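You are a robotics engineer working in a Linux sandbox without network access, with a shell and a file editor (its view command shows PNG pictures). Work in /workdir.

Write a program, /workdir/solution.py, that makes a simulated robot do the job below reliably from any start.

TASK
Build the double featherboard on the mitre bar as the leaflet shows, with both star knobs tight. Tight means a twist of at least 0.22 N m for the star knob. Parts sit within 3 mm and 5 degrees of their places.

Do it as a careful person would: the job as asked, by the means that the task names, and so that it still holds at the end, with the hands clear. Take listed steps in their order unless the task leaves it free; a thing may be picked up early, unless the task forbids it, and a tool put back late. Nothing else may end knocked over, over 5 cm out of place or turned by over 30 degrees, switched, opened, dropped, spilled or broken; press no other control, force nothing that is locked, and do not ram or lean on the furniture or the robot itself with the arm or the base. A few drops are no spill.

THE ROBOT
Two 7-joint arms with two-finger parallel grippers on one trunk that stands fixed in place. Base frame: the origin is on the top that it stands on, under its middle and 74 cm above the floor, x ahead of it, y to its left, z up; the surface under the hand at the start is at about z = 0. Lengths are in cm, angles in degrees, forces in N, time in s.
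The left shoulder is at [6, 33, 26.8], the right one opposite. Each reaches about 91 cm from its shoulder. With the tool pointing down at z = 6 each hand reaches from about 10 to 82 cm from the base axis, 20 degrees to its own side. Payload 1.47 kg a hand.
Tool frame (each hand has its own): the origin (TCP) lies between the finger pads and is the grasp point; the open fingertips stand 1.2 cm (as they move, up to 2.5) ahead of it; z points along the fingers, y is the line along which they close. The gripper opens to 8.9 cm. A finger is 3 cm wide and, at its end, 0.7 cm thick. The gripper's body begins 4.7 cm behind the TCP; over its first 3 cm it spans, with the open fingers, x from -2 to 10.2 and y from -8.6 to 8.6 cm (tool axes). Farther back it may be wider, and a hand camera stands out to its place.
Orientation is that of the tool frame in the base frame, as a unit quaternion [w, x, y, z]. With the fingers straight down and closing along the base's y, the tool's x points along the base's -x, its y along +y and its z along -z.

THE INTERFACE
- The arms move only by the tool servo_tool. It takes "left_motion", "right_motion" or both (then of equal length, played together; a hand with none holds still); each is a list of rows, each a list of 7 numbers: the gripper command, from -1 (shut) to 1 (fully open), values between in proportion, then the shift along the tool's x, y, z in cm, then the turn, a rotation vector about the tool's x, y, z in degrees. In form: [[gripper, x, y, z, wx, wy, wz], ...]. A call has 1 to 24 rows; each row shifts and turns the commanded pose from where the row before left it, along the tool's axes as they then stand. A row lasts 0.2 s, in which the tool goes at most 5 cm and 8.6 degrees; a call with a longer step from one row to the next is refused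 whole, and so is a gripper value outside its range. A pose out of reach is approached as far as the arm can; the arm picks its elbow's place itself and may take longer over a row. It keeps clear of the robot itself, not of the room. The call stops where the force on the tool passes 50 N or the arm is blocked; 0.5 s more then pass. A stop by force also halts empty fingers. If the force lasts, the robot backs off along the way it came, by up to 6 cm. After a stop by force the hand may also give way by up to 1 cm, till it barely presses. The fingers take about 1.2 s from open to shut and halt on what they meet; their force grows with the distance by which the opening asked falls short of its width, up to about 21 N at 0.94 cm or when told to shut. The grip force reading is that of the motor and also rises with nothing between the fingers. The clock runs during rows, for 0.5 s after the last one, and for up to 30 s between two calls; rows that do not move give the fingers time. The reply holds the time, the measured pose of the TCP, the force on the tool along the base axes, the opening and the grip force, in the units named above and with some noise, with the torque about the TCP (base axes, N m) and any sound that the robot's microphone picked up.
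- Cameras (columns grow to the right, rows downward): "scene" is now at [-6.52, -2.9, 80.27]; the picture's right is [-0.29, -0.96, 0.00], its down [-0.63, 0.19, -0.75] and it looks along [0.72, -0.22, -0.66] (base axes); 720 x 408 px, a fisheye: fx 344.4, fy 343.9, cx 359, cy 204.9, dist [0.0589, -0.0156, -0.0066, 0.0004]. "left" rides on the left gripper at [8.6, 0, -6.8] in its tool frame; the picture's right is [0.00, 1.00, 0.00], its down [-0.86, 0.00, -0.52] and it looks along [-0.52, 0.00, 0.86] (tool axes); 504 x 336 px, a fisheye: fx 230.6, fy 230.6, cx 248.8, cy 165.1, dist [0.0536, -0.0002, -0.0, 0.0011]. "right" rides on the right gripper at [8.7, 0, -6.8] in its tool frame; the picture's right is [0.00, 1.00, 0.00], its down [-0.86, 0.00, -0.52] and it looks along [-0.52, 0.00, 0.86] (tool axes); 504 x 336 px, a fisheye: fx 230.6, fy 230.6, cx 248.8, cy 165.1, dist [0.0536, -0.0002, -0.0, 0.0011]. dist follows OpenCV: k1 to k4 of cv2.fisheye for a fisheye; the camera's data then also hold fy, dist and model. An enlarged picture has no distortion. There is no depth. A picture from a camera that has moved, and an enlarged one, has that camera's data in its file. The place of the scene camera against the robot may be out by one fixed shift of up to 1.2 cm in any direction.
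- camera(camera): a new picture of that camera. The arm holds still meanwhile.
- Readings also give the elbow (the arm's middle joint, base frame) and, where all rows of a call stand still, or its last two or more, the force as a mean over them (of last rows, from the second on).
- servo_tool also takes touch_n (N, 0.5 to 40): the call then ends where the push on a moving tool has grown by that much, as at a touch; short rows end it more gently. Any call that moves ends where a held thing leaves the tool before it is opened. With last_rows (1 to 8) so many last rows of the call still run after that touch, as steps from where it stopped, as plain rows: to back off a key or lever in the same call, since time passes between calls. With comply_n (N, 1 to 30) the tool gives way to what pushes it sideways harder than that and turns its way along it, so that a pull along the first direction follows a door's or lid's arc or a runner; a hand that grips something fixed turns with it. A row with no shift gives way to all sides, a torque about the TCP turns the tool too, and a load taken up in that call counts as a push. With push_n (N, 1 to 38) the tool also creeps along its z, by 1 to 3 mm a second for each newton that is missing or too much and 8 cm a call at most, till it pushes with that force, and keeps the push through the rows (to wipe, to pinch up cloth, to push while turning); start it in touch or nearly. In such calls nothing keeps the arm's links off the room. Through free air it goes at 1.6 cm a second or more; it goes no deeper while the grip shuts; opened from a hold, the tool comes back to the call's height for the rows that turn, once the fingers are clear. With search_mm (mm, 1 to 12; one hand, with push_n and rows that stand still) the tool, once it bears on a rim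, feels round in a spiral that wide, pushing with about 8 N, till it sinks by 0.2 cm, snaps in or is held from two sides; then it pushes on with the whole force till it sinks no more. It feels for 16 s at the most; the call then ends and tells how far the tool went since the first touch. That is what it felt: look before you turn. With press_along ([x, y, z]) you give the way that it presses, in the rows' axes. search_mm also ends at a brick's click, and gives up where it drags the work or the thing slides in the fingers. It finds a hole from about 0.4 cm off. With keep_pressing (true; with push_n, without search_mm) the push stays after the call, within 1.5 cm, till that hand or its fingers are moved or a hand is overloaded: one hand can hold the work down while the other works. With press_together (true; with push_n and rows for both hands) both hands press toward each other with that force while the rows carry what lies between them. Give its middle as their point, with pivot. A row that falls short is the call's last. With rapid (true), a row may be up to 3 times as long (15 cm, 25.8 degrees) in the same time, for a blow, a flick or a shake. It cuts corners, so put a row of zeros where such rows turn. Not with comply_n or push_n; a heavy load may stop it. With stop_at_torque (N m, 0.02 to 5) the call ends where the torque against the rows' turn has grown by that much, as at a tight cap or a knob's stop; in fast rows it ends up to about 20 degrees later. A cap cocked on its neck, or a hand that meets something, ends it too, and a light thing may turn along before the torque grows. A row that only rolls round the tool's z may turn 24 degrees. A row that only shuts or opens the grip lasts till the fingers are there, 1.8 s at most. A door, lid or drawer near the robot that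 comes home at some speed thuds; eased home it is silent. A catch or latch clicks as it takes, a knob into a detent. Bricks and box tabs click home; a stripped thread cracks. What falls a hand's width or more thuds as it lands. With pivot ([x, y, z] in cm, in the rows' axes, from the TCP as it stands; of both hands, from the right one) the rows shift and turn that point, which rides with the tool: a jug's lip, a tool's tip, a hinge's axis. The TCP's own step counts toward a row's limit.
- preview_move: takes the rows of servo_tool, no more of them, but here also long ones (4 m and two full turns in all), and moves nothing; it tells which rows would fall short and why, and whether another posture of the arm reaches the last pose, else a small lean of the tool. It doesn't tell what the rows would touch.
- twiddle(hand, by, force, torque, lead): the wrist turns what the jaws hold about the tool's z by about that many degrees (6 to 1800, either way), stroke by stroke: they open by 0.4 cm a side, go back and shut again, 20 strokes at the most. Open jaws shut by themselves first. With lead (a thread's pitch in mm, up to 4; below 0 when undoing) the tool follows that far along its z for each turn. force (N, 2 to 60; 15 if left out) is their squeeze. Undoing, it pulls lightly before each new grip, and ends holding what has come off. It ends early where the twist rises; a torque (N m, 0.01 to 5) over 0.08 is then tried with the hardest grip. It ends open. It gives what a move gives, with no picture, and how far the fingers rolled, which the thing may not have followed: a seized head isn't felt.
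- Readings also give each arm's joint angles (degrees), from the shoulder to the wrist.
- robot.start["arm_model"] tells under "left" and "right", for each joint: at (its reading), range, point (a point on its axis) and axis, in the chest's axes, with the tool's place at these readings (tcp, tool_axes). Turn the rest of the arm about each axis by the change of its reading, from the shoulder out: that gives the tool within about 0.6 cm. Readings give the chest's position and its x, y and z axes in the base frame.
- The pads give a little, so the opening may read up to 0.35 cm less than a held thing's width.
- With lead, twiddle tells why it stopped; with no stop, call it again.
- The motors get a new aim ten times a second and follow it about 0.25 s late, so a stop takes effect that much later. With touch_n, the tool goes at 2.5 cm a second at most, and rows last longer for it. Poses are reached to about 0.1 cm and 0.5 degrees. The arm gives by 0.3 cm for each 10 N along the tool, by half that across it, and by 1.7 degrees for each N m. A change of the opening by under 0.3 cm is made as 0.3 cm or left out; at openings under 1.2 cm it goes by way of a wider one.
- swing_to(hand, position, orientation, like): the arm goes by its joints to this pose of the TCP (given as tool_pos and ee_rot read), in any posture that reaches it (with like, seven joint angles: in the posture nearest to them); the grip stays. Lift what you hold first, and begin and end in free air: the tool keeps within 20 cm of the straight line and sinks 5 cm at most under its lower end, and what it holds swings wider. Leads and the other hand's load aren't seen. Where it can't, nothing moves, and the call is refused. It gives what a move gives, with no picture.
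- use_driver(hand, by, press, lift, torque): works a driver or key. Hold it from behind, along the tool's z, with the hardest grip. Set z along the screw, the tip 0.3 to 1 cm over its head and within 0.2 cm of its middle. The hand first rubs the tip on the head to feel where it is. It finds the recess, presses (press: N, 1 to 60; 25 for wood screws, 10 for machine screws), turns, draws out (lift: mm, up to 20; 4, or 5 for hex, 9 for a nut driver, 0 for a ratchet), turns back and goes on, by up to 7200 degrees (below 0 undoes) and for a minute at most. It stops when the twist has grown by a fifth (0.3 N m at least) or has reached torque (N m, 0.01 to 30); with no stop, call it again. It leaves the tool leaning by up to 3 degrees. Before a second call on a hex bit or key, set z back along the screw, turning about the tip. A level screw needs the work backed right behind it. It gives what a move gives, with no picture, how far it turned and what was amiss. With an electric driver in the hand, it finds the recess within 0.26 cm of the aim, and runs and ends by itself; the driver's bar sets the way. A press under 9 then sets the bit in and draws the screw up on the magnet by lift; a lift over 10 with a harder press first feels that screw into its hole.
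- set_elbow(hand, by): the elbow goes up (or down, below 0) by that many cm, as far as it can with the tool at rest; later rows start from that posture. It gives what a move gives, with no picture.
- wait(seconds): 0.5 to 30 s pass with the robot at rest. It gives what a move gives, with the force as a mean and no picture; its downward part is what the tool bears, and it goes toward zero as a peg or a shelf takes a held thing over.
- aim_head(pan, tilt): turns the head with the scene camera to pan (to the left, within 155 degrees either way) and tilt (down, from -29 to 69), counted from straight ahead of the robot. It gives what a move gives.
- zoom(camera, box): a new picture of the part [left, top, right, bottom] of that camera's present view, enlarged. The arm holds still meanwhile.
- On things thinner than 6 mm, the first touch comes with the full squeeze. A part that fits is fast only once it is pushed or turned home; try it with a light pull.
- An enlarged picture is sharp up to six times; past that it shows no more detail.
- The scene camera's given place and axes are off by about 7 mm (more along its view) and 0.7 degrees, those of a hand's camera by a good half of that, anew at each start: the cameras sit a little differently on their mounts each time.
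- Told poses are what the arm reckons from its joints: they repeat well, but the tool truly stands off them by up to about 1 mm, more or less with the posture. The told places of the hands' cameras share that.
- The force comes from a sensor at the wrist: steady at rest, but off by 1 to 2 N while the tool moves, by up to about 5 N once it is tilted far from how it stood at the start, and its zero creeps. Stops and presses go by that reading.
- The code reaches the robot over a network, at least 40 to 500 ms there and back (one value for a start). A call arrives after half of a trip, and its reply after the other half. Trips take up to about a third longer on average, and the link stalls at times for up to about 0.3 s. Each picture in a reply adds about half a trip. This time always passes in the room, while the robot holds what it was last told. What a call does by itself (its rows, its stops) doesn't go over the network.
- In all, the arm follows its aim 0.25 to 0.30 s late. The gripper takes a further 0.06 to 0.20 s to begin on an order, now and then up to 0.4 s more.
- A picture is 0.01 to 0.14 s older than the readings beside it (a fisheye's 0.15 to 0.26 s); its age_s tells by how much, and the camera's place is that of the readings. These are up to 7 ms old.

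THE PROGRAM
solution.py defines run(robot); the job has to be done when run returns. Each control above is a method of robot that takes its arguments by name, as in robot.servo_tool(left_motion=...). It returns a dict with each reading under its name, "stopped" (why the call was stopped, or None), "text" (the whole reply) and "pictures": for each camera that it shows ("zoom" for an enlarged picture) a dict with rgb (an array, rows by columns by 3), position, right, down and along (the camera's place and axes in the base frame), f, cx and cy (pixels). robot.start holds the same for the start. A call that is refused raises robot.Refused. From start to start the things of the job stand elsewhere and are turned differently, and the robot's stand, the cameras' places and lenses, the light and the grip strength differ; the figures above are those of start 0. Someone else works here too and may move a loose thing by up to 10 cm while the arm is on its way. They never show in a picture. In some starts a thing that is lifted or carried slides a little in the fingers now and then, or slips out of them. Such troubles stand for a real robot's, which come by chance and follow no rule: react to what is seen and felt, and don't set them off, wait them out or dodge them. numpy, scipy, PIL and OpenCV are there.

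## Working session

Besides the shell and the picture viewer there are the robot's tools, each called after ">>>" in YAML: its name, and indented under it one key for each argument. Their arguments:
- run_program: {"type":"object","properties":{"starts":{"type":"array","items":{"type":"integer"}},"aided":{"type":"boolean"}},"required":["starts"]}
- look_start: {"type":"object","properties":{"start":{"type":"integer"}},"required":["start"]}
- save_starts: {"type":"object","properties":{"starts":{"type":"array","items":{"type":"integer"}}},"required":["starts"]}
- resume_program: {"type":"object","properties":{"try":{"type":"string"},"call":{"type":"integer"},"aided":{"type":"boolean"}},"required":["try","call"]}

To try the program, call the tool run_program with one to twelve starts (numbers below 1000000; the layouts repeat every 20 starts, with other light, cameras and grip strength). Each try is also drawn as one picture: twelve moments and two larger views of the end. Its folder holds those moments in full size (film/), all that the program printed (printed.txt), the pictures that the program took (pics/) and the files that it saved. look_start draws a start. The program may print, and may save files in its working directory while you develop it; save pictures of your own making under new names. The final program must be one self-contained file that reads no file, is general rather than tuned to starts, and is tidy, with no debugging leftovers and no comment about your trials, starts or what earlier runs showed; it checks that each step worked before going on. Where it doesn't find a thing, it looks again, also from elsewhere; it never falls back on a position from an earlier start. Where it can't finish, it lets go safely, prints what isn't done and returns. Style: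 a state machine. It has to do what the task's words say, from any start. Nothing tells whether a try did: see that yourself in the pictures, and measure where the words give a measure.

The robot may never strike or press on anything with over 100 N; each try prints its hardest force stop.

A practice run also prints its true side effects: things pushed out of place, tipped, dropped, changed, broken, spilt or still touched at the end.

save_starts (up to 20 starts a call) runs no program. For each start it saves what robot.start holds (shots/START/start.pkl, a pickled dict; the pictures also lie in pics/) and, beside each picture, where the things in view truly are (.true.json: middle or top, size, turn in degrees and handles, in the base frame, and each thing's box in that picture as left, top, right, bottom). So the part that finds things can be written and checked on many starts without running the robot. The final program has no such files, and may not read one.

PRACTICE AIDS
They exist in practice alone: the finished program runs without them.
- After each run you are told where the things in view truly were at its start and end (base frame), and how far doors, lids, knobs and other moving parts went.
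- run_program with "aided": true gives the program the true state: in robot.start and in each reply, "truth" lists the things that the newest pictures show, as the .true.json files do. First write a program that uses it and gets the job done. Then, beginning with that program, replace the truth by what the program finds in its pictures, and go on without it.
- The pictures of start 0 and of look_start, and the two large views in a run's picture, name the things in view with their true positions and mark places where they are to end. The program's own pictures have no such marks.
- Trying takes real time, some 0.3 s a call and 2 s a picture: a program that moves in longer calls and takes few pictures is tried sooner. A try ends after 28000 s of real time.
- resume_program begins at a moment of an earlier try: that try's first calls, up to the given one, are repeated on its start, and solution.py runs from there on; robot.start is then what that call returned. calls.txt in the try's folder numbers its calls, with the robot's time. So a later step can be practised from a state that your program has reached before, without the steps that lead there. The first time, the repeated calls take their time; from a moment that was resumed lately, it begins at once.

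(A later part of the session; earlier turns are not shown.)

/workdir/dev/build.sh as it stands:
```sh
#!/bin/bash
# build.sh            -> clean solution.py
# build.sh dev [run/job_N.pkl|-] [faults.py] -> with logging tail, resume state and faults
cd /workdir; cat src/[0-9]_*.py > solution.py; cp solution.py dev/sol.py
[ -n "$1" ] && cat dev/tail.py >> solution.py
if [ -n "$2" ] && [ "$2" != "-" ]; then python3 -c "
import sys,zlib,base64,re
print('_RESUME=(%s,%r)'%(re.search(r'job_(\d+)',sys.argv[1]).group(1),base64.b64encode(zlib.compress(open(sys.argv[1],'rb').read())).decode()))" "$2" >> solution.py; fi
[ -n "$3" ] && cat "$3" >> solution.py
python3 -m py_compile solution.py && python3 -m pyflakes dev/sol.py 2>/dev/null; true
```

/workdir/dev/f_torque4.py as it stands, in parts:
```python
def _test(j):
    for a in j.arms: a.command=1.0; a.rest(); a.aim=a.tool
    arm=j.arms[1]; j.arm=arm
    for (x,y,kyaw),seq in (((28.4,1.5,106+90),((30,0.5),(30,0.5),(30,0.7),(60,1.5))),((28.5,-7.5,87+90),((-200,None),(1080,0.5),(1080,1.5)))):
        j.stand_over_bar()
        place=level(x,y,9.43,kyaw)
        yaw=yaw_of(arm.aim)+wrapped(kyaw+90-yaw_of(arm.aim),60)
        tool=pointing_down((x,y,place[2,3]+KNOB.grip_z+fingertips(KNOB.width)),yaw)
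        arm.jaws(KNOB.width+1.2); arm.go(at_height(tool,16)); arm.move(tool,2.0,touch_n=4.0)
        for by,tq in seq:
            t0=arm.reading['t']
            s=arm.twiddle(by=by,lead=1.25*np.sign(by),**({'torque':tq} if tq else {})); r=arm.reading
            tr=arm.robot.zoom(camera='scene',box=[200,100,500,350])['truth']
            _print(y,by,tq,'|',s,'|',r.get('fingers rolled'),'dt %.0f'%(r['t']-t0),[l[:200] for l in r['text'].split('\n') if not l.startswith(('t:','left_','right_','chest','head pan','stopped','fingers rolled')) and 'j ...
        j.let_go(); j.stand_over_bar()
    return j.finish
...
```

```bash
cd /workdir; grep twiddle runs/076_start8907/trace.txt | cut -c1-420; for d in runs/058* runs/059* runs/060* runs/063* runs/070* runs/071* runs/076*; do echo -n "$d $(grep -c 'knob has to be stood' $d/log.txt) "; grep truth $d/trace.txt | tail -1 | grep -o "'star knob', \[[^)]*" | sed "s/'star knob',//" | tr '\n' ' '; echo; done | awk '$2>0'
```

```text
462 twiddle right 853.1 [28.3, 1.6, 12.75] F [-0.3, 0.0, 0.0] T [-0.01, -0.04, 0.0] w 5.2 e -25.59 j4 136.9 j7 175.5 g 0.1  ['fingers rolled: 930.0', 'strokes: 6']
463 twiddle right 925.9 [28.42, 1.57, 12.49] F [-0.1, 0.0, 0.0] T [-0.01, -0.02, 0.0] w 5.2 e -28.99 j4 137.8 j7 81.7 g 0.1 the twist at the wrist rose to the torque asked for ['fingers rolled: 849.0', 'strokes: 7']
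612 twiddle left 1250.4 [28.63, -7.33, 12.77] F [1.2, -0.4, -0.1] T [0.09, 0.19, -0.02] w 5.2 e 32.8 j4 124.7 j7 -171.7 g 0.0  ['fingers rolled: 1000.0', 'strokes: 7']
613 twiddle left 1322.2 [28.47, -7.49, 12.42] F [0.9, -0.4, -0.1] T [0.08, 0.15, 0.0] w 5.2 e 27.01 j4 127.3 j7 -21.9 g 0.0 the twist at the wrist rose to the torque asked for ['fingers rolled: 761.0', 'strokes: 7']
runs/058_start7608 1  [28.6, -12.5, 10.8], 104.0, 0  [28.4, -3.5, 10.8], 162.0, 0 
runs/058_start7614 1  [28.6, -17.6, 10.8], 108.0, 0  [28.4, -8.6, 10.8], -137.0, 0 
runs/058_start7616 2  [28.4, -3.4, 10.8], 105.0, 0  [28.6, -12.4, 10.8], -18.0, 0 
runs/058_start7634 3  [28.6, -17.4, 10.8], 165.0, 0  [28.4, -8.4, 10.8], 106.0, 0 
runs/058_start7654 1  [28.6, -17.6, 10.8], -134.0, 0  [28.5, -8.6, 10.8], 104.0, 0 
runs/059_start7700 1  [28.6, -2.5, 10.8], 162.0, 0  [28.4, 6.5, 10.8], 106.0, 0 
runs/059_start7708 4  [28.6, -12.5, 10.8], -135.0, 0  [28.4, -3.5, 10.8], 106.0, 0 
runs/060_start7705 2  [28.4, 6.4, 10.8], 106.0, 0  [28.5, -2.6, 10.8], -18.0, 0 
runs/060_start7706 3  [28.4, 1.4, 10.8], -74.0, 0  [28.6, -7.6, 10.8], -16.0, 0 
runs/060_start7711 1  [28.5, 1.4, 10.8], 107.0, 0  [37.5, -7.4, 3.7], 176.0, 90 
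runs/060_start7716 1  [28.4, -3.6, 10.8], 105.0, 0  [28.6, -12.6, 10.8], -17.0, 0 
runs/063_start7800 2  [28.4, 6.4, 10.8], 105.0, 0  [28.6, -2.6, 10.8], 104.0, 0 
runs/063_start7802 1  [28.4, 1.4, 10.8], 106.0, 0  [28.6, -7.6, 10.8], -76.0, 0 
runs/063_start7803 2  [28.4, 11.5, 10.8], 108.0, 0  [28.6, 2.5, 10.8], 163.0, 0 
runs/063_start7808 2  [28.4, -3.6, 10.8], 105.0, 0  [28.5, -12.6, 10.8], -76.0, 0 
runs/063_start7817 2  [28.4, 1.4, 10.8], 107.0, 0  [28.6, -7.6, 10.8], 44.0, 0 
runs/070_start8700 1  [28.4, 6.5, 10.8], 35.0, 0  [28.6, -2.5, 10.8], -89.0, 0 
runs/070_start8708 2  [28.6, -3.4, 10.8], 97.0, 0  [28.4, -12.4, 10.8], 96.0, 0 
runs/070_start8711 1  [28.4, 1.6, 10.8], 95.0, 0  [28.6, -7.4, 10.8], -146.0, 0 
runs/071_start8805 2  [28.6, -2.5, 10.8], 94.0, 0  [28.4, 6.5, 10.8], 98.0, 0 
runs/071_start8808 3  [28.4, -3.4, 10.8], 94.0, 0  [28.5, -12.4, 10.8], -87.0, 0 
runs/076_start8907 3  [28.4, -7.5, 10.8], 32.0, 0  [28.4, 1.5, 10.8], 94.0, 0 
runs/076_start8916 1  [28.6, -12.6, 10.8], 91.0, 0  [28.4, -3.6, 10.8], 96.0, 0 
```

View /workdir/runs/076_start8907/film.png

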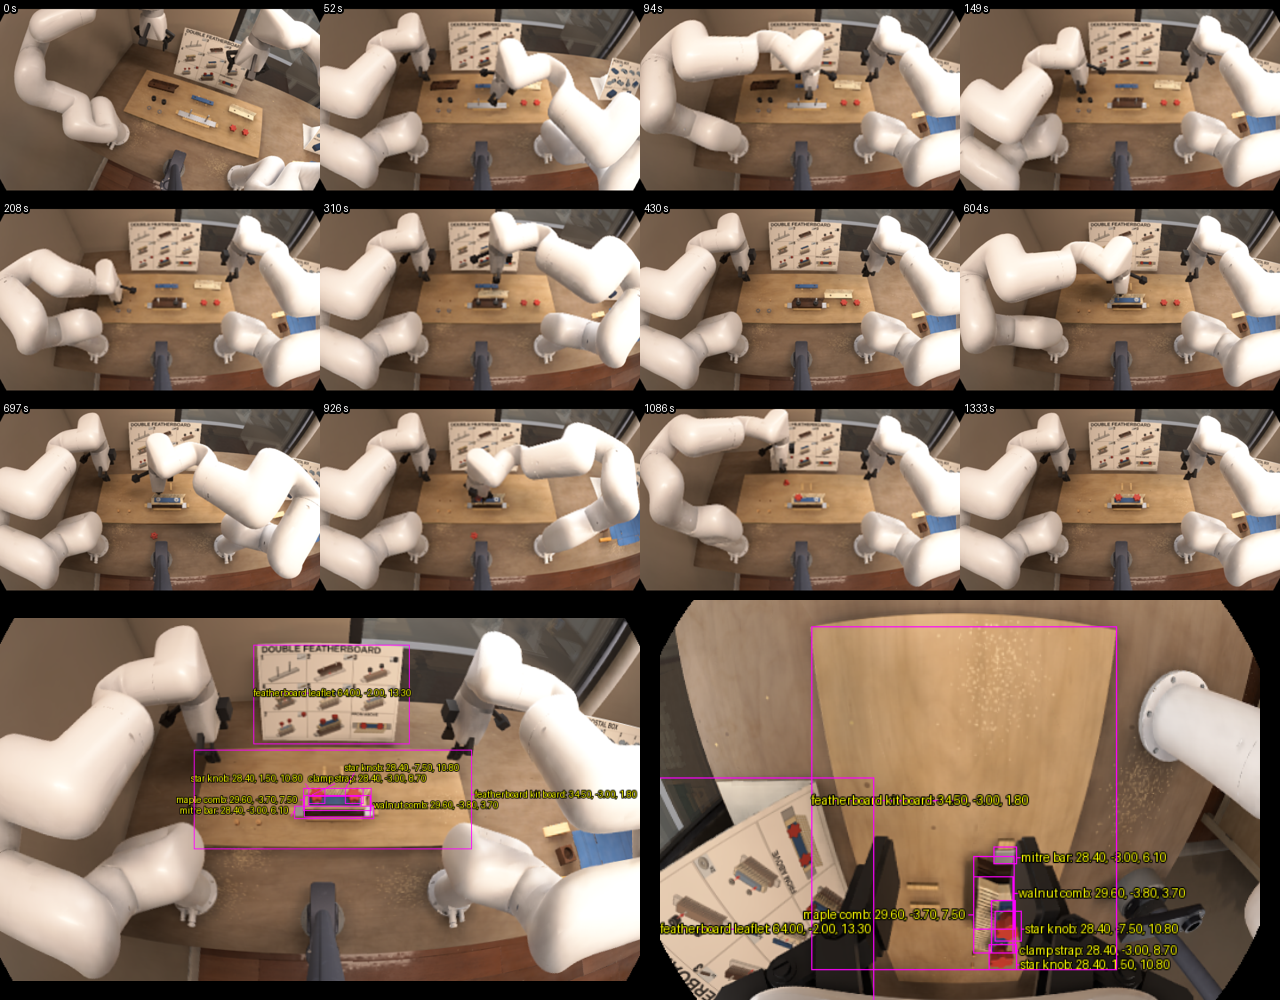

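```bash
cd /workdir; dev/build.sh; cp solution.py old/solution_clean_v5.py; awk 'length>110' solution.py; grep -n -i "trial\|debug\|truth\|open(\|pickle\|start [0-9]\|run [0-9]\|todo:" solution.py; cat src/1_geometry.py src/2_shapes.py
```

```text
1830:        if not bench.todo:
"""Builds the double featherboard on the mitre bar, in the order of the leaflet.

Parts are found by matching their outlines in the pictures and measured by fitting
their edges. A state machine fetches each part, lowers it over the studs, screws the
knobs tight and checks every step by sight and by feel. Lengths are in cm, angles in
degrees, forces in N; a pose is a 4 x 4 matrix in the base frame unless said otherwise.
"""
import re
from contextlib import suppress
from dataclasses import dataclass, replace
from functools import cached_property
from itertools import product

import cv2
import numpy as np
from scipy.optimize import least_squares
from scipy.spatial.transform import Rotation

UP = np.array([0.0, 0.0, 1.0])


# ---------------------------------------------------------------- poses

def pose(position=(0, 0, 0), turn=(0, 0, 0)):
    """The pose at a position, turned by a rotation vector."""
    matrix = np.eye(4)
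    matrix[:3, :3] = Rotation.from_rotvec(np.array(turn, float), degrees=True).as_matrix()
    matrix[:3, 3] = position
    return matrix


def frame(axes, position):
    """The pose whose axes are the columns of a nearly orthonormal matrix."""
    matrix = pose(position)
    matrix[:3, :3] = Rotation.from_matrix(axes).as_matrix()
    return matrix


def level(x, y, z, yaw=0.0):
    return pose((x, y, z), (0, 0, yaw))


def pointing_down(position, yaw):
    """A tool pose with the fingers down; at yaw 0 they close along the base's y."""
    return level(*position, yaw) @ pose(turn=(0, 180, 0))


def leaning(angle):
    """Leans a tool about the line along which it closes; above zero its camera rises."""
    return pose(turn=(0, angle, 0))


def inverse(matrix):
    return np.linalg.inv(matrix)


def apply(matrix, points):
    return np.asarray(points, float) @ matrix[:3, :3].T + matrix[:3, 3]


def shifted(matrix, shift):
    return pose(shift) @ matrix


def at_height(matrix, z):
    return shifted(matrix, (0, 0, z - matrix[2, 3]))


def nudged(matrix, step):
    """The pose shifted by step[:3] and turned about its own origin by step[3:]."""
    result = pose(turn=step[3:]) @ matrix
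    result[:3, 3] = matrix[:3, 3] + step[:3]
    return result


def turned_about(point, turn):
    return pose(point, turn) @ pose(np.negative(point))


def turn_of(matrix):
    return Rotation.from_matrix(matrix[:3, :3]).as_rotvec(degrees=True)


def angle_between(a, b):
    return float(np.linalg.norm(turn_of(inverse(a) @ b)))


def yaw_of(matrix):
    return np.degrees(np.arctan2(-matrix[0, 1], matrix[1, 1]))


def tilt_of(matrix):
    return np.degrees(np.arccos(np.clip(matrix[2, 2], -1, 1)))


def wrapped(angle, period=360.0):
    return (angle + period / 2) % period - period / 2


def unit(vectors):
    return vectors / np.maximum(np.linalg.norm(vectors, axis=-1, keepdims=True), 1e-9)


def apart(a, b):
    """The level distance between the origins of two poses."""
    return float(np.hypot(*(a[:2, 3] - b[:2, 3])))


# ---------------------------------------------------------------- the kit
# A part's origin is the middle of its underside, between its holes; y runs along the
# bar and x toward the combs' teeth.

BOARD_TOP = 2.0
BAR_THICKNESS = 0.93
STUD_TOP = 8.23
STUD_TIP = BOARD_TOP + STUD_TOP
STUD_RADIUS = 0.4
STUDS = (-4.5, 4.5)


def segment(a, b, gap=0.2):
    """Points along a straight edge, each followed by the edge's direction."""
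    a, b = np.array(a, float), np.array(b, float)
    count = max(1, round(np.linalg.norm(b - a) / gap))
    share = (np.arange(count)[:, None] + 0.5) / count
    return np.hstack([a + share * (b - a), np.tile(unit(b - a), (count, 1))])


def polygon(corners, z, gap=0.2):
    return np.vstack([segment((*a, z), (*b, z), gap)
                      for a, b in zip(corners, corners[1:] + corners[:1])])


def rectangle(half_x, half_y):
    return [(-half_x, -half_y), (half_x, -half_y), (half_x, half_y), (-half_x, half_y)]


def circle(radius, z, y=0.0, count=32):
    angle = np.arange(count) * 2 * np.pi / count
    cos, sin, zero = np.cos(angle), np.sin(angle), np.zeros(count)
    return np.column_stack([radius * cos, y + radius * sin, zero + z, -sin, cos, zero])


def star_radius(angle):
    return 1.7 + 0.29 * np.cos(6 * angle)


def star(inset, z, count=96):
    """The rim of a knob's star; one of its lobes points along y."""
    angle = np.arange(count) * 2 * np.pi / count
    radius = star_radius(angle)
    points = np.column_stack([radius * np.sin(angle), radius * np.cos(angle), np.full(count, z)])
    along = unit(np.roll(points, -1, 0) - np.roll(points, 1, 0))
    return np.hstack([points - inset * np.cross(UP, along), along])


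def cylinder_edges(y, radius, low, high, eye, foot=False):
    """The two flanks of an upright cylinder as seen from eye, and the near half of its foot."""
    offset = eye[:2] - (0.0, y)
    toward = np.arctan2(offset[1], offset[0])
    spread = np.arccos(min(1.0, radius / max(np.linalg.norm(offset), 1e-9)))
    edges = []
    for angle in (toward - spread, toward + spread):
        base = (radius * np.cos(angle), y + radius * np.sin(angle))
        edges.append(segment((*base, low), (*base, high), 0.12))
    if foot:
        rim = circle(radius, low, y, 48)
        edges.append(rim[(rim[:, :2] - (0.0, y)) @ unit(offset) > radius * np.cos(spread)])
    return np.vstack(edges)


@dataclass(eq=False)
class Kind:
    """What one kind of part looks like and how it is held."""
    name: str
    height: float
    outline: list                # corners of the footprint
    top: np.ndarray              # edges that show from any side above
    face: np.ndarray             # points on the top face
    tint: tuple                  # weights on log red, green, blue: high on the part, low round it
    period: float                # turn after which it looks the same; 0 for a round part
    cylinders: tuple = ()        # y, radius, low, high and whether the foot shows
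    width: float = 0.0           # between the fingers
    grip_x: float = 0.0          # middle of the grip
    grip_z: float = 0.0          # fingertips over the underside
    rests: tuple = (0.0,)        # heights over the board at which it is laid out
    stand: tuple = ()            # outlines of what it is laid out on
    tilts: tuple = (0,)          # tilts in which it may come to rest after a fall
    reversible: bool = False     # fits either way up

    def edges(self, eye):
        top = self.top
        if eye[2] < self.height and not self.long:
            top = top[(top[:, :2] @ eye[:2] > 0) & (np.hypot(top[:, 0], top[:, 1]) > 1)]
        return np.vstack([top] + [cylinder_edges(*c[:4], eye, *c[4:]) for c in self.cylinders])

    @cached_property
    def radius(self):
        return float(np.linalg.norm(self.outline, axis=1).max())

    @property
    def long(self):
        return self.radius > 3

    @cached_property
    def hull(self):
        return np.vstack([polygon(self.outline, z, 0.4)[:, :3] for z in (0.0, self.height)])

    @cached_property
    def solid(self):
        """Points on the hull and all over the top."""
        steps = np.arange(-self.radius, self.radius, 0.5)
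        top = [(x, y, self.height) for x, y in product(steps, steps) if self.covers(x, y)]
        return np.vstack([self.hull, top])

    @cached_property
    def middle(self):
        return np.array([self.grip_x, 0.0, self.height / 2])

    @cached_property
    def surround(self):
        """Points a little outside of the footprint, at the height of the top face."""
        rim = polygon(self.outline, self.face[0, 2], 0.5)
        return rim[:, :3] + 0.9 * np.cross(rim[:, 3:], UP)

    @cached_property
    def forms(self):
        """The kind itself and, for a comb, its mirror image, which is how it looks upside down."""
        if self.period < 360:
            return [self]
        outline = [(x, -y) for x, y in self.outline[::-1]]
        return [self, replace(self, outline=outline, top=self.top * (1, -1, 1, 1, -1, 1))]

    def covers(self, x, y):
        return cv2.pointPolygonTest(np.float32(self.outline), (x, y), False) > 0

    def resembles(self, other):
        return abs(self.radius - other.radius) < 0.3

    def lowest(self, place):
        return float(apply(place, self.hull)[:, 2].min())


class Knob(Kind):
    """Its edges are rounded, so only its silhouette is crisp."""
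    HUB_RADIUS, HUB_HEIGHT, FILLET = 1.0, 1.4, 0.3

    def outside(self, points):
        """About how far the points lie outside of the knob; below zero inside."""
        x, y, z = np.moveaxis(points, -1, 0)
        radius, angle = np.hypot(x, y), np.arctan2(x, y)
        side = (radius - star_radius(angle)) / np.hypot(1, np.sin(6 * angle))
        side = np.maximum(side + self.FILLET, 0)
        top = np.maximum(z - self.height + self.FILLET, 0)
        return np.minimum(np.maximum(np.hypot(side, top) - self.FILLET, self.HUB_HEIGHT - z),
                          np.maximum(radius - self.HUB_RADIUS, np.maximum(-z, z - 2.0)))

    @cached_property
    def rims(self):
        fillet = [star(self.FILLET * (1 - np.cos(angle)), self.height - self.FILLET * (1 - np.sin(angle)))
                  for angle in np.radians((10, 35, 60, 85))]
        return np.vstack(fillet + [star(0, self.HUB_HEIGHT), circle(self.HUB_RADIUS, 0, count=48)])

    @cached_property
    def hull(self):
        return self.rims[::2, :3]

    def edges(self, eye):
        rim = star(0, 0, 384)
        facing = np.cross(rim[:, 3:], rim[:, :3] - eye)[:, 2] > 0
        flanks = [segment((x, y, self.HUB_HEIGHT), (x, y, self.height - self.FILLET), 0.15)
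                  for x, y in rim[facing != np.roll(facing, 1), :2]]
        edges = np.vstack([self.rims, cylinder_edges(0, self.HUB_RADIUS, 0, self.HUB_HEIGHT, eye), *flanks])
        steps = 4.0 * np.linspace(-1, 1, 60) * np.abs(np.linspace(-1, 1, 60))
        rays = edges[:, None, :3] + steps[:, None] * unit(edges[:, :3] - eye)[:, None]
        return edges[self.outside(rays).min(1) > -0.01]


def disc(radius):
    return [tuple(point) for point in circle(radius, 0.0, count=12)[:, :2]]


def strip(half_y, xs, z):
    return np.array([(x, y, z) for x in xs for y in np.linspace(-half_y, half_y, 24)
                     if abs(abs(y) - STUDS[1]) > 0.7])


def comb(name, tint):
    corners = [(-1.6, 8.0), (-1.6, -8.0)]
    for start in np.linspace(-8.0, 7.58, 21):
        corners += [(1.4, start), (4.0, start - 1.6), (4.0, start - 1.18), (1.4, start + 0.42)]
    teeth = polygon(corners, 1.6, 0.6)
    body = polygon([(1.4, 8.0), (-1.6, 8.0), (-1.6, -8.0), (1.4, -8.0)], 1.6, 0.12)
    top = [teeth[teeth[:, 0] > 1.39], body[body[:, 0] < 1.39]]
    top += [circle(0.465, 1.6, y, 48) for y in STUDS]
    outline = [(-1.6, -8.0), (1.4, -8.0), (4.0, -9.6), (4.0, 6.4), (1.4, 8.0), (-1.6, 8.0)]
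    return Kind(name, 1.6, outline, np.vstack(top), strip(7.5, (-1.0, 0.0, 0.9), 1.6), tint, 360,
                width=5.6, grip_x=1.2, grip_z=0.15)


BAR = Kind("mitre bar", STUD_TOP, rectangle(1.5, 10.5),
           np.vstack([polygon(rectangle(1.47, 10.47), BAR_THICKNESS - 0.04, 0.25)]
                     + [circle(0.3, STUD_TOP, y) for y in STUDS]),
           strip(10.0, (-1.0, 1.0), BAR_THICKNESS), (-2.5, 0.0, 2.5), 180,
           cylinders=tuple((y, STUD_RADIUS, 1.4, STUD_TOP - 0.2) for y in STUDS))
BAR_BODY = replace(BAR, height=BAR_THICKNESS)
CRADLE = replace(BAR, height=0.8, outline=[(side * x, side * y) for side in (1, -1) for x, y in (
    (1.05, -11.95), (1.05, -7.4), (2.95, -7.4), (2.95, 7.4), (1.05, 7.4), (1.05, 11.95))])
WALNUT = comb("walnut comb", (-0.3, -1.0, -0.3))
MAPLE = comb("maple comb", (0.0, 1.0, 1.5))
STRAP = Kind("clamp strap", 0.8, rectangle(1.2, 6.5),
             np.vstack([polygon(rectangle(1.19, 6.49), 0.8, 0.15)]
                       + [circle(0.465, 0.8, y, 40) for y in STUDS]),
             strip(6.0, (-0.7, 0.0, 0.7), 0.8), (-1.0, 0.0, 1.0), 180, width=2.4, grip_z=-0.3,
             rests=(0.8, 0.0), reversible=True,
             stand=tuple(polygon([(x, y + side) for x, y in rectangle(2.2, 0.4)], 0.0)
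                         for side in (-2.6, 2.6)))
SPACER = Kind("spacer", 2.2, disc(1.3),
              np.vstack([circle(1.25, 2.2, count=64), circle(0.455, 2.2, count=40)]),
              circle(0.85, 2.2)[:, :3], (0.0, -0.8, -0.6), 0, ((0.0, 1.3, 0.05, 2.1, True),),
              width=2.6, grip_z=0.3, stand=(circle(0.35, 1.5),), tilts=(0, 25, 90), reversible=True)
WASHER = Kind("thick washer", 0.3, disc(1.2),
              np.vstack([circle(1.15, 0.3, count=64), circle(0.445, 0.3, count=40)]),
              circle(0.8, 0.3)[:, :3], (-2.6, 0.4, 3.4), 0, ((0.0, 1.2, 0.03, 0.25, True),),
              width=2.4, grip_z=-0.4, rests=(1.2, 0.0), stand=(circle(0.7, 0.0),), tilts=(0, 25, 90),
              reversible=True)
KNOB = Knob("star knob", 2.78, disc(2.0), star(0.03, 2.62),
            np.vstack([circle(r, 2.78, count=16)[:, :3] for r in (0.5, 1.1)]), (2.0, -2.0, 0.0), 60,
            width=3.53, grip_z=0.7, tilts=(0, 25, 61.5, 90, 160, 180))


def stud_tips(covered, studs):
    """What shows of the studs over a stack of that height."""
    low = min(covered + 0.15, STUD_TOP - 0.5)
    return replace(BAR, top=np.vstack([circle(0.3, STUD_TOP, y, 48) for y in studs]),
                   cylinders=tuple((y, STUD_RADIUS - 0.01, low, STUD_TOP - 0.2) for y in studs))


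@dataclass
class Step:
    """One part of the leaflet: seat is its underside over the bar's, y its place along the bar."""
    kind: Kind
    seat: float
    y: float

    @property
    def place(self):
        return pose((0, self.y, self.seat))


def leaflet_steps():
    steps, seat = [], BAR_THICKNESS
    for kind, places in ((WALNUT, (0.0,)), (SPACER, STUDS), (MAPLE, (0.0,)), (STRAP, (0.0,)),
                         (WASHER, STUDS), (KNOB, STUDS)):
        steps += [Step(kind, seat, y) for y in places]
        seat += kind.height
    return steps
```

```bash
cd /workdir; cat src/3_vision.py
```

```text
# ---------------------------------------------------------------- seeing

def sample(image, uv):
    """The image at the pixel positions uv, of shape (rows, columns, 2); zero outside."""
    return cv2.remap(image, uv.astype(np.float32), None, cv2.INTER_LINEAR)


def edge_field(image, blur, floor):
    """Per pixel, the edge's doubled angle as a vector whose length nears 1 on a clear edge."""
    smooth = cv2.GaussianBlur(image, (0, 0), blur)
    gx = cv2.Sobel(smooth, cv2.CV_32F, 1, 0, scale=0.125)
    gy = cv2.Sobel(smooth, cv2.CV_32F, 0, 1, scale=0.125)
    energy = (gx * gx + gy * gy).sum(2)
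    noise = max(floor ** 2, 4.0 * float(np.percentile(energy[::3, ::3], 35)))
    return np.dstack([(gx * gx - gy * gy).sum(2), (2 * gx * gy).sum(2)]) / (energy + noise)[..., None]


def doubled(directions):
    """The doubled angle of the normals of plane directions, as in edge_field."""
    x, y = np.moveaxis(unit(directions), -1, 0)
    return np.stack([y * y - x * x, -2 * x * y], -1)


class View:
    """A picture and the camera that took it; mount corrects the camera's told pose."""

    def __init__(self, picture, mount=np.eye(4)):
        self.picture = picture
        self.told = frame(np.array([picture[k] for k in ("right", "down", "along")]).T,
                          picture["position"])
        self.pose = self.told @ mount
        self.fields = {}

    @cached_property
    def image(self):
        return np.log(self.picture["rgb"].astype(np.float32) + 15.0)

    @cached_property
    def smooth(self):
        return cv2.GaussianBlur(self.image, (0, 0), 0.9)

    def field(self, place, slack):
        """The edge field, blurred so that it forgives a miss of about slack at that place."""
        blur = max(1.3, round(2 * slack * float(self.scale(place[:3, 3]))) / 2)
        if blur not in self.fields:
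            self.fields[blur] = edge_field(self.image, blur, 0.0104 / blur)
        return self.fields[blur]

    def pixels(self, local):
        """Where points, given in the camera's axes, show in the picture."""
        p = self.picture
        if "dist" in p:
            radius = np.maximum(np.hypot(local[..., 0], local[..., 1]), 1e-9)
            angle = np.minimum(np.arctan2(radius, local[..., 2]), 1.5)
            scale = angle * np.polyval([*p["dist"][::-1], 1.0], angle ** 2) / radius
        else:
            scale = 1.0 / np.maximum(local[..., 2], 1e-3)
        return local[..., :2] * scale[..., None] * (p["f"], p.get("fy", p["f"])) + (p["cx"], p["cy"])

    def project(self, points):
        return self.pixels(apply(inverse(self.pose), points))

    def inside(self, uv, margin=3.0):
        size = np.array(self.picture["rgb"].shape[1::-1])
        return np.all((uv >= margin) & (uv <= size - 1 - margin), axis=-1)

    def scale(self, points):
        """Pixels per cm at these points."""
        return self.picture["f"] / np.linalg.norm(points - self.pose[:3, 3], axis=-1)

    def edges(self, kind, place):
        """A part's edges from here: points of the part, their pixels and their directions."""
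        edges = kind.edges(apply(inverse(place), self.pose[:3, 3]))
        uv = self.project(apply(place, edges[:, :3]))
        along = self.project(apply(place, edges[:, :3] + 0.01 * edges[:, 3:])) - uv
        return edges[:, :3], uv, unit(along)


def outline_match(view, kind, place):
    """How well the picture's edges run along those of a part at this place, up to 1."""
    _, uv, along = view.edges(kind, place)
    seen = max(view.inside(uv).sum(), 0.7 * len(uv))
    return float((sample(view.field(place, 0.04), uv[None])[0] * doubled(along)).sum() / seen)


def tint_match(view, kind, place):
    """How far a part's face stands out from its surround in its own colour, about 1 if clearly."""
    tints = []
    for points in (kind.face, kind.surround):
        uv = view.project(apply(place, points))
        uv = uv[view.inside(uv)]
        if len(uv) < 5:
            return 0.0
        tints.append(np.median(sample(view.smooth, uv[None])[0] @ kind.tint))
    return float(tints[0] - tints[1])


def nearest_edges(view, kind, place, reach):
    """Pairs the part's edges with the picture's within reach: points, pixels, normals, weights."""
    points, uv, along = view.edges(kind, place)
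    scale = view.scale(apply(place, points))
    normal = along[:, ::-1] * (1, -1)
    span = max(2.5, reach * float(scale.mean()))
    offsets = np.arange(-np.ceil(span) - 1, np.ceil(span) + 1.25, 0.5)
    line = uv[:, None] + offsets[:, None] * normal[:, None]
    profile = sum(sample(view.smooth, line + side * along[:, None]) for side in (-1.5, 0.0, 1.5))
    slope = np.linalg.norm(profile[:, 2:] - profile[:, :-2], axis=2) / 3
    before, middle, after = slope[:, :-2], slope[:, 1:-1], slope[:, 2:]
    offsets = offsets[2:-2]
    merit = np.sqrt(middle) * np.exp(-1.5 * (offsets / span) ** 2)
    merit *= (middle >= before) & (middle > after)
    best = np.arange(len(uv)), merit.argmax(1)
    bend = np.minimum(before[best] - 2 * middle[best] + after[best], -1e-9)
    found = offsets[best[1]] + 0.25 * np.clip((before[best] - after[best]) / bend, -1, 1)
    uv = uv + found[:, None] * normal
    weight = np.clip((sample(view.field(place, 0), uv[None])[0] * doubled(along)).sum(1), 0, 1) ** 2
    keep = view.inside(uv, span + 2) & (merit[best] > 0) & (weight > 0.05)
    return points[keep], uv[keep], (normal / scale[:, None])[keep], weight[keep]


def fit(views, kind, start, spread, reaches=(0.3, 0.15, 0.08, 0.05), mount_spread=(0,) * 6):
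    """Fits a part's pose to the edges in the views.

    spread tells how far the pose may differ from start in each of its six ways (see
    nudged), mount_spread the same for the camera on its mount. Returns both corrections
    applied: the pose, and the mount's change.
    """
    spreads = np.array([*spread, *mount_spread], float)
    free = spreads > 0

    def poses(values):
        step = np.zeros(12)
        step[free] = values * spreads[free]
        return nudged(start, step[:6]), pose(step[6:9], step[9:])

    def misses(values, pairs):
        place, change = poses(values)
        return np.concatenate([
            ((view.pixels(apply(inverse(camera @ change) @ place, points)) - uv) * normal).sum(1)
            for view, camera, (points, uv, normal, _) in zip(views, cameras, pairs)])

    cameras = [view.pose for view in views]
    values = np.zeros(free.sum())
    for reach in reaches:
        for _ in range(2):
            pairs = [nearest_edges(view, kind, poses(values)[0], reach) for view in views]
            weight = np.concatenate([pair[3] * 60 / max(len(pair[3]), 60) for pair in pairs])
            for _ in range(3):
                miss = misses(values, pairs)
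                slopes = np.column_stack([(misses(values + 1e-3 * way, pairs) - miss) / 1e-3
                                          for way in np.eye(len(values))])
                trust = weight / (1 + (3 * miss / reach) ** 2) ** 2 / (0.4 * reach) ** 2
                values = values - np.linalg.solve(
                    (slopes.T * trust) @ slopes + np.eye(len(values)),
                    (slopes.T * trust) @ miss + values)
            for view, camera in zip(views, cameras):
                view.pose = camera @ poses(values)[1]
    return poses(values)


def spot(view, kind, z, box, least=0.4):
    """Likely poses of a part that lies level at height z within box (x0, y0, x1, y1)."""
    cell = 0.14 if kind.long else 0.1
    half = int((kind.radius + 1.2) / cell)
    xs = np.arange(box[0] - half * cell, box[2] + (half + 1) * cell, cell)
    ys = np.arange(box[1] - half * cell, box[3] + (half + 1) * cell, cell)
    top = kind.face[0, 2]
    plane = np.stack([*np.meshgrid(xs, ys), np.full((len(ys), len(xs)), z + top)], -1)
    uv = view.project(plane)
    seen = cv2.erode(view.inside(uv).astype(np.uint8), np.ones((7, 7), np.uint8)) > 0
    if seen.sum() < 100:
        return []
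    shrink = float(np.median(view.scale(plane[seen]))) * cell
    flat = sample(cv2.GaussianBlur(view.image, (0, 0), max(0.3, 0.4 * shrink)), uv)
    flat[~seen] = flat[seen].mean(0)
    edges = edge_field(flat, 1.0, 0.02) * seen[..., None]
    tint = flat @ np.array(kind.tint, np.float32)
    rim = kind.top[np.abs(kind.top[:, 2] - top) < 0.2]

    def stamp(points, values, turn):
        patch = np.zeros((2 * half + 1, 2 * half + 1, np.shape(values)[-1]), np.float32)
        column, row = (np.round(apply(turn, points)[:, :2] / cell).astype(int) + half).T
        np.add.at(patch, (row, column), np.asarray(values) / len(points))
        return patch

    best = np.full((len(ys) - 2 * half, len(xs) - 2 * half), -9.0, np.float32)
    best_yaw = np.zeros_like(best)
    for yaw in np.arange(0, max(kind.period, 1), min(10.0, 20.0 / kind.radius)):
        turn = level(0, 0, 0, yaw)
        lines = stamp(rim[:, :3], doubled(apply(turn, rim[:, 3:])[:, :2]), turn)
        contrast = stamp(kind.face, [1.0], turn) - stamp(kind.surround, [1.0], turn)
        score = cv2.matchTemplate(edges, lines, cv2.TM_CCORR)
        score += 0.5 * np.clip(cv2.matchTemplate(tint, contrast, cv2.TM_CCORR), -0.6, 0.6)
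        better = score > best
        best[better], best_yaw[better] = score[better], yaw
    places = []
    while len(places) < 4 and best.max() > least:
        row, column = np.unravel_index(best.argmax(), best.shape)
        places.append(level(xs[column + half], ys[row + half], z, best_yaw[row, column]))
        cv2.circle(best, (int(column), int(row)), int(1.2 / cell), -9.0, -1)
    return places


def box_round(place, margin):
    x, y = place[:2, 3]
    return x - margin, y - margin, x + margin, y + margin


def box_corners(box):
    return np.array([(x, y, BOARD_TOP + 1.0) for x in box[::2] for y in box[1::2]])


@dataclass(eq=False)
class Sighting:
    kind: Kind
    place: np.ndarray
    match: float
    tint: float = 0.0

    @property
    def middle(self):
        return apply(self.place, self.kind.middle)

    @property
    def flat(self):
        return tilt_of(self.place) < 1

    @property
    def stand(self):
        """Outlines of what the part is laid out on, if it lies at the height for that."""
        laid_out = self.flat and abs(self.place[2, 3] - BOARD_TOP - self.kind.rests[0]) < 0.15
        return [apply(self.place, outline[:, :3]) for outline in self.kind.stand if laid_out]

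    @property
    def telling_tint(self):
        """Whether its colour vouches for it; of the tilted parts, only for the red knobs."""
        return self.tint > 0.4 if self.flat else self.kind is KNOB and self.tint > 0.8

    @property
    def merit(self):
        usual = 0.1 * (self.flat and not self.kind.long) + 0.06 * bool(self.stand)
        return self.match + 0.5 * min(self.tint, 1.0) + usual

    def agrees_with(self, other):
        return (self.kind is other.kind and np.linalg.norm(self.middle - other.middle) < 0.6
                and abs(tilt_of(self.place) - tilt_of(other.place)) < 10
                and abs(self.place[:3, 2] @ other.place[:3, 2]) > 0.9)


def seem_apart(view, one, other):
    """How far apart two parts show in a view, in cm."""
    middles = np.array([one.middle, other.middle])
    return float(np.linalg.norm(np.diff(view.project(middles), axis=0)) / view.scale(middles).mean())


def sightings(view, kind, box, heights, slack=0.1):
    """The parts of a kind that lie in box at one of the heights, the best first.

    slack is how far their height may seem to be off in this view.
    """
    found = []
    for z in heights:
        for place in spot(view, kind, z, box):
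            tint = tint_match(view, kind, place)
            if tint > 0.15:
                spread = (0.5, 0.5, slack, 0, 0, 3.0 if kind.period else 0)
                place = fit([view], kind, place, spread, (0.3, 0.15, 0.08))[0]
                found.append(Sighting(kind, place, outline_match(view, kind, place), tint))
    return sorted((one for one in found if one.match > 0.55), key=lambda one: -one.merit)


def best_fit(view, kind, place, spread, slack):
    """The best fit of a part that may stand off place by about slack, to any side."""
    places = [fit([view], kind, shifted(place, (x, y, 0)), spread, (0.15, 0.08, 0.05, 0.04))[0]
              for x, y in product(np.arange(-slack, slack + 0.1, 0.2), repeat=2)]
    return max((Sighting(kind, place, outline_match(view, kind, place)) for place in places),
               key=lambda one: one.match)


def aligned(view, kind, place, reach):
    """The part shifted level, by up to about reach, to where its edges match best."""
    middle = apply(place, kind.middle)
    ray, scale = middle - view.pose[:3, 3], float(view.scale(middle))
    steps = np.linspace(-reach, reach, 25)
    shifts = np.stack(np.meshgrid(steps, steps), -1).reshape(-1, 2)
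    _, uv, along = view.edges(kind, place)
    some = slice(None, None, max(1, len(uv) // 100))
    field = sample(view.field(place, max(reach / 17, 0.03)), uv[some] + scale * shifts[:, None])
    scores = (field * doubled(along[some])).sum(2).mean(1)
    across = view.pose[:3, :2] @ shifts[scores.argmax()]
    return Sighting(kind, shifted(place, across - ray * across[2] / ray[2]), scores.max())


def strays(view, kind, box, height, floor_under):
    """Like sightings, but for parts that have fallen to about that height and may lie tilted."""
    guesses = []
    eye = view.pose[:3, 3]
    for lead in spot(view, kind, height, box, least=0.3):
        tint = tint_match(view, kind, lead)
        if tint < 0.4 and height == BOARD_TOP:
            continue
        ray = apply(lead, kind.middle + kind.height / 2 * UP) - eye
        on_stack = not kind.long and BOARD_TOP + BAR_THICKNESS + 0.1 < floor_under(eye + ray) < height + 0.1
        poses = []    # on the stack its colour tells little: the part below may have the same
        for turn in resting_turns(kind, lead) if tint > 0.4 or on_stack else [level(0, 0, 0, yaw_of(lead))]:
            lying = min(floor_under(eye + ray), height) - kind.lowest(turn)
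            z = height - 0.3 if height > STUD_TIP - 0.1 else lying
            middle = eye + ray * (z + apply(turn, kind.middle)[2] - eye[2]) / ray[2]
            place = shifted(turn, middle - apply(turn, kind.middle))
            if not edge_on(view, kind, place):
                poses.append(aligned(view, kind, place, 1.2))
        best = [one.place for one in sorted(poses, key=lambda one: -one.match)[:6]]
        if kind is KNOB:    # it may also rest on a single lobe
            best += [best[0] @ level(0, 0, 0, spin) for spin in (15, 30, 45)]
        guesses += [Sighting(kind, place, 0.0, tint) for place in best]
    return confirmed(view, guesses, floor_under)


def edge_on(view, kind, place):
    """Whether a flat part would hide its face from the view; any straight line then matches it."""
    return kind.height < kind.radius and place[:3, 2] @ unit(view.pose[:3, 3] - place[:3, 3]) < 0.3


def confirmed(view, guesses, floor_under):
    """Those guesses at a fallen part's pose that the view bears out, each fitted to it."""
    fits = [replace(one, place=resting_place([view], one.kind, one.place, floor_under)) for one in guesses]
    found = [replace(one, match=outline_match(view, one.kind, one.place)) for one in fits
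             if not edge_on(view, one.kind, one.place)]
    return [one for one in found if one.match > (0.55 if one.telling_tint else 0.7)]


def resting_turns(kind, lead):
    """The ways in which a fallen part may be turned; a long one about as lead shows it."""
    if kind.long:
        return [level(0, 0, 0, yaw_of(lead)) @ pose(turn=(pitch, roll, 0))
                for pitch in (-24, -16, -8, 0, 8, 16, 24) for roll in range(-45, 46, 15)]
    return [level(0, 0, 0, yaw) @ pose(turn=(0, tilt, 0)) for tilt in kind.tilts
            for yaw in np.arange(0, 360 if tilt % 180 else max(kind.period, 1), 15)]


def distinct(view, found):
    """The best of each group of sightings that show the same thing."""
    best = []
    for one in sorted(found, key=lambda one: -one.merit):
        if all(seem_apart(view, one, other) > min(one.kind.radius, other.kind.radius, 4.0)
               for other in best):
            best.append(one)
    return best


def likeliest(found, place):
    """Of the sightings that are about as good as the best, the one nearest to place."""
    best = max(one.merit for one in found)
    return min((one for one in found if one.merit > best - 0.15), key=lambda one: apart(one.place, place))


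def zoom_box(lens, camera, points):
    """The part of a camera's wide view that holds the points; lens is any such view."""
    uv = lens.pixels(apply(inverse(camera), points))
    size = np.array(lens.picture["rgb"].shape[1::-1])
    low = np.clip(uv.min(0), 0, size - 30)
    high = np.clip(uv.max(0), low + 30, size)
    return [int(value) for value in (*low, *high)]


def mount_from(views, bars):
    """The camera mount's correction and the bar's pose that agree best with single-view fits."""
    def poses(values):
        return pose(values[:3], values[3:6]), level(*values[6:8], BOARD_TOP, values[8])

    def misses(values):
        mount, bar = poses(values)
        return np.concatenate([0.05 * values[:6]] + [
            (apply(inverse(view.told @ mount) @ bar, BAR.hull[::8])
             - apply(inverse(view.pose) @ seen, BAR.hull[::8])).ravel()
            for view, seen in zip(views, bars)])

    start = [0] * 6 + [*bars[0][:2, 3], yaw_of(bars[0])]
    return poses(least_squares(misses, start, loss="soft_l1", f_scale=0.05).x)


def resting_heights(kind, place, floor_under):
    """The heights at which a part may lie level about there: on what is below, or as it was laid out."""
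    middle = apply(place, kind.middle)
    floors = {floor_under(middle + (x, y, 0)) for x, y in product((-1.5, 0, 1.5), repeat=2)}
    return floors | {BOARD_TOP + kind.rests[0]} if floor_under(middle) == BOARD_TOP else floors


def resting_place(views, kind, guess, floor_under):
    """A loose part's pose; if it is nearly level and at a usual height, the last view settles it."""
    spin = 2.0 if kind.period else 0
    sway = 1.0 if tilt_of(guess) < 1 else 4.0
    free = fit(views, kind, guess, (0.3, 0.3, 0.3, sway, sway, max(spin, sway - 1)))[0]
    rest = min(resting_heights(kind, free, floor_under), key=lambda z: abs(z - free[2, 3]))
    if tilt_of(free) > (1.5 if kind.long else 10) or abs(free[2, 3] - rest) > 0.35:
        return free
    flat = level(*free[:2, 3], rest, yaw_of(free))
    return fit(views[-1:], kind, flat, (0.2, 0.2, 0, 0, 0, spin), (0.2, 0.1, 0.05))[0]


def close_place(far, near, part, floor_under):
    """Where a part lies that was sighted in the far view, which tells its height and tilt poorly."""
    kind, eye = part.kind, far.pose[:3, 3]
    turn = level(0, 0, 0, yaw_of(part.place))
    guesses = [part]
    for z in resting_heights(kind, part.place, floor_under):
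        middle = eye + (part.middle - eye) * (z + kind.middle[2] - eye[2]) / (part.middle[2] - eye[2])
        guess = Sighting(kind, shifted(turn, middle - apply(turn, kind.middle)), 0.0)
        if abs(middle[2] - part.middle[2]) < 2.0 and not guess.agrees_with(part):
            guesses.append(guess)
    places = [resting_place([far, near], kind, guess.place, floor_under) for guess in guesses]
    return max((Sighting(kind, place, outline_match(near, kind, place)) for place in places),
               key=lambda one: one.merit)


def fitted_place(view, kind, place, slack):
    """How a part shows that should be at this place on the stack; a knob may be turned and higher."""
    if kind is KNOB:
        guesses = [aligned(view, kind, place @ level(0, 0, z, yaw), max(slack, 0.25))
                   for z in (0, 0.25, 0.5, 0.75) for yaw in range(0, 60, 5)]
        place = max(guesses, key=lambda guess: guess.match).place
        slack = 0.0
    return best_fit(view, kind, place, (0.08, 0.08, 0.05, 0, 0, 2 if kind.period else 0), slack)


def held_place(view, kind, grip, way, slack):
    """Where a part sits in the fingers, though it may have swung from grip or slid along way.

    All poses are in the tool's frame here. One view does not tell depth well, so the part
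    may have shifted along the tool's x by about slack only.
    """
    edges = kind.edges(apply(inverse(grip), view.pose[:3, 3]))
    edges = edges[::max(1, len(edges) // 150)]
    field = view.field(grip, 0.03)
    slides = np.outer(sorted(np.arange(-2.0, 2.01, 0.04), key=abs), way)
    to_camera = inverse(view.pose)
    guesses = []
    for swing in (0, -2, 2, -4, 4, -7, 7, -10, 10, -14, 14, -20, 20, -28, 28):
        swung = turned_about(apply(grip, kind.middle), (0, swing, 0)) @ grip
        local = apply(to_camera, apply(swung, edges[:, :3])[None] + slides[:, None])
        uv = view.pixels(local)
        along = view.pixels(local + 0.01 * edges[:, 3:] @ (to_camera @ swung)[:3, :3].T) - uv
        score = (sample(field, uv) * doubled(along)).sum(2).mean(1)
        guesses.append((score.max(), shifted(swung, slides[score.argmax()])))
    starts = [grip] + [start for _, start in sorted(guesses, key=lambda guess: -guess[0])[:3]]
    spread = (slack, 0.1, 0.1, 1.0, 1.0, 1.0 if kind.period else 0)
    places = [fit([view], kind, start, spread, (0.12, 0.07, 0.04))[0] for start in starts]
    matches = [outline_match(view, kind, place) for place in places]
    best = 0 if matches[0] > max(matches) - 0.06 else int(np.argmax(matches))
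    return Sighting(kind, places[best], matches[best])
```

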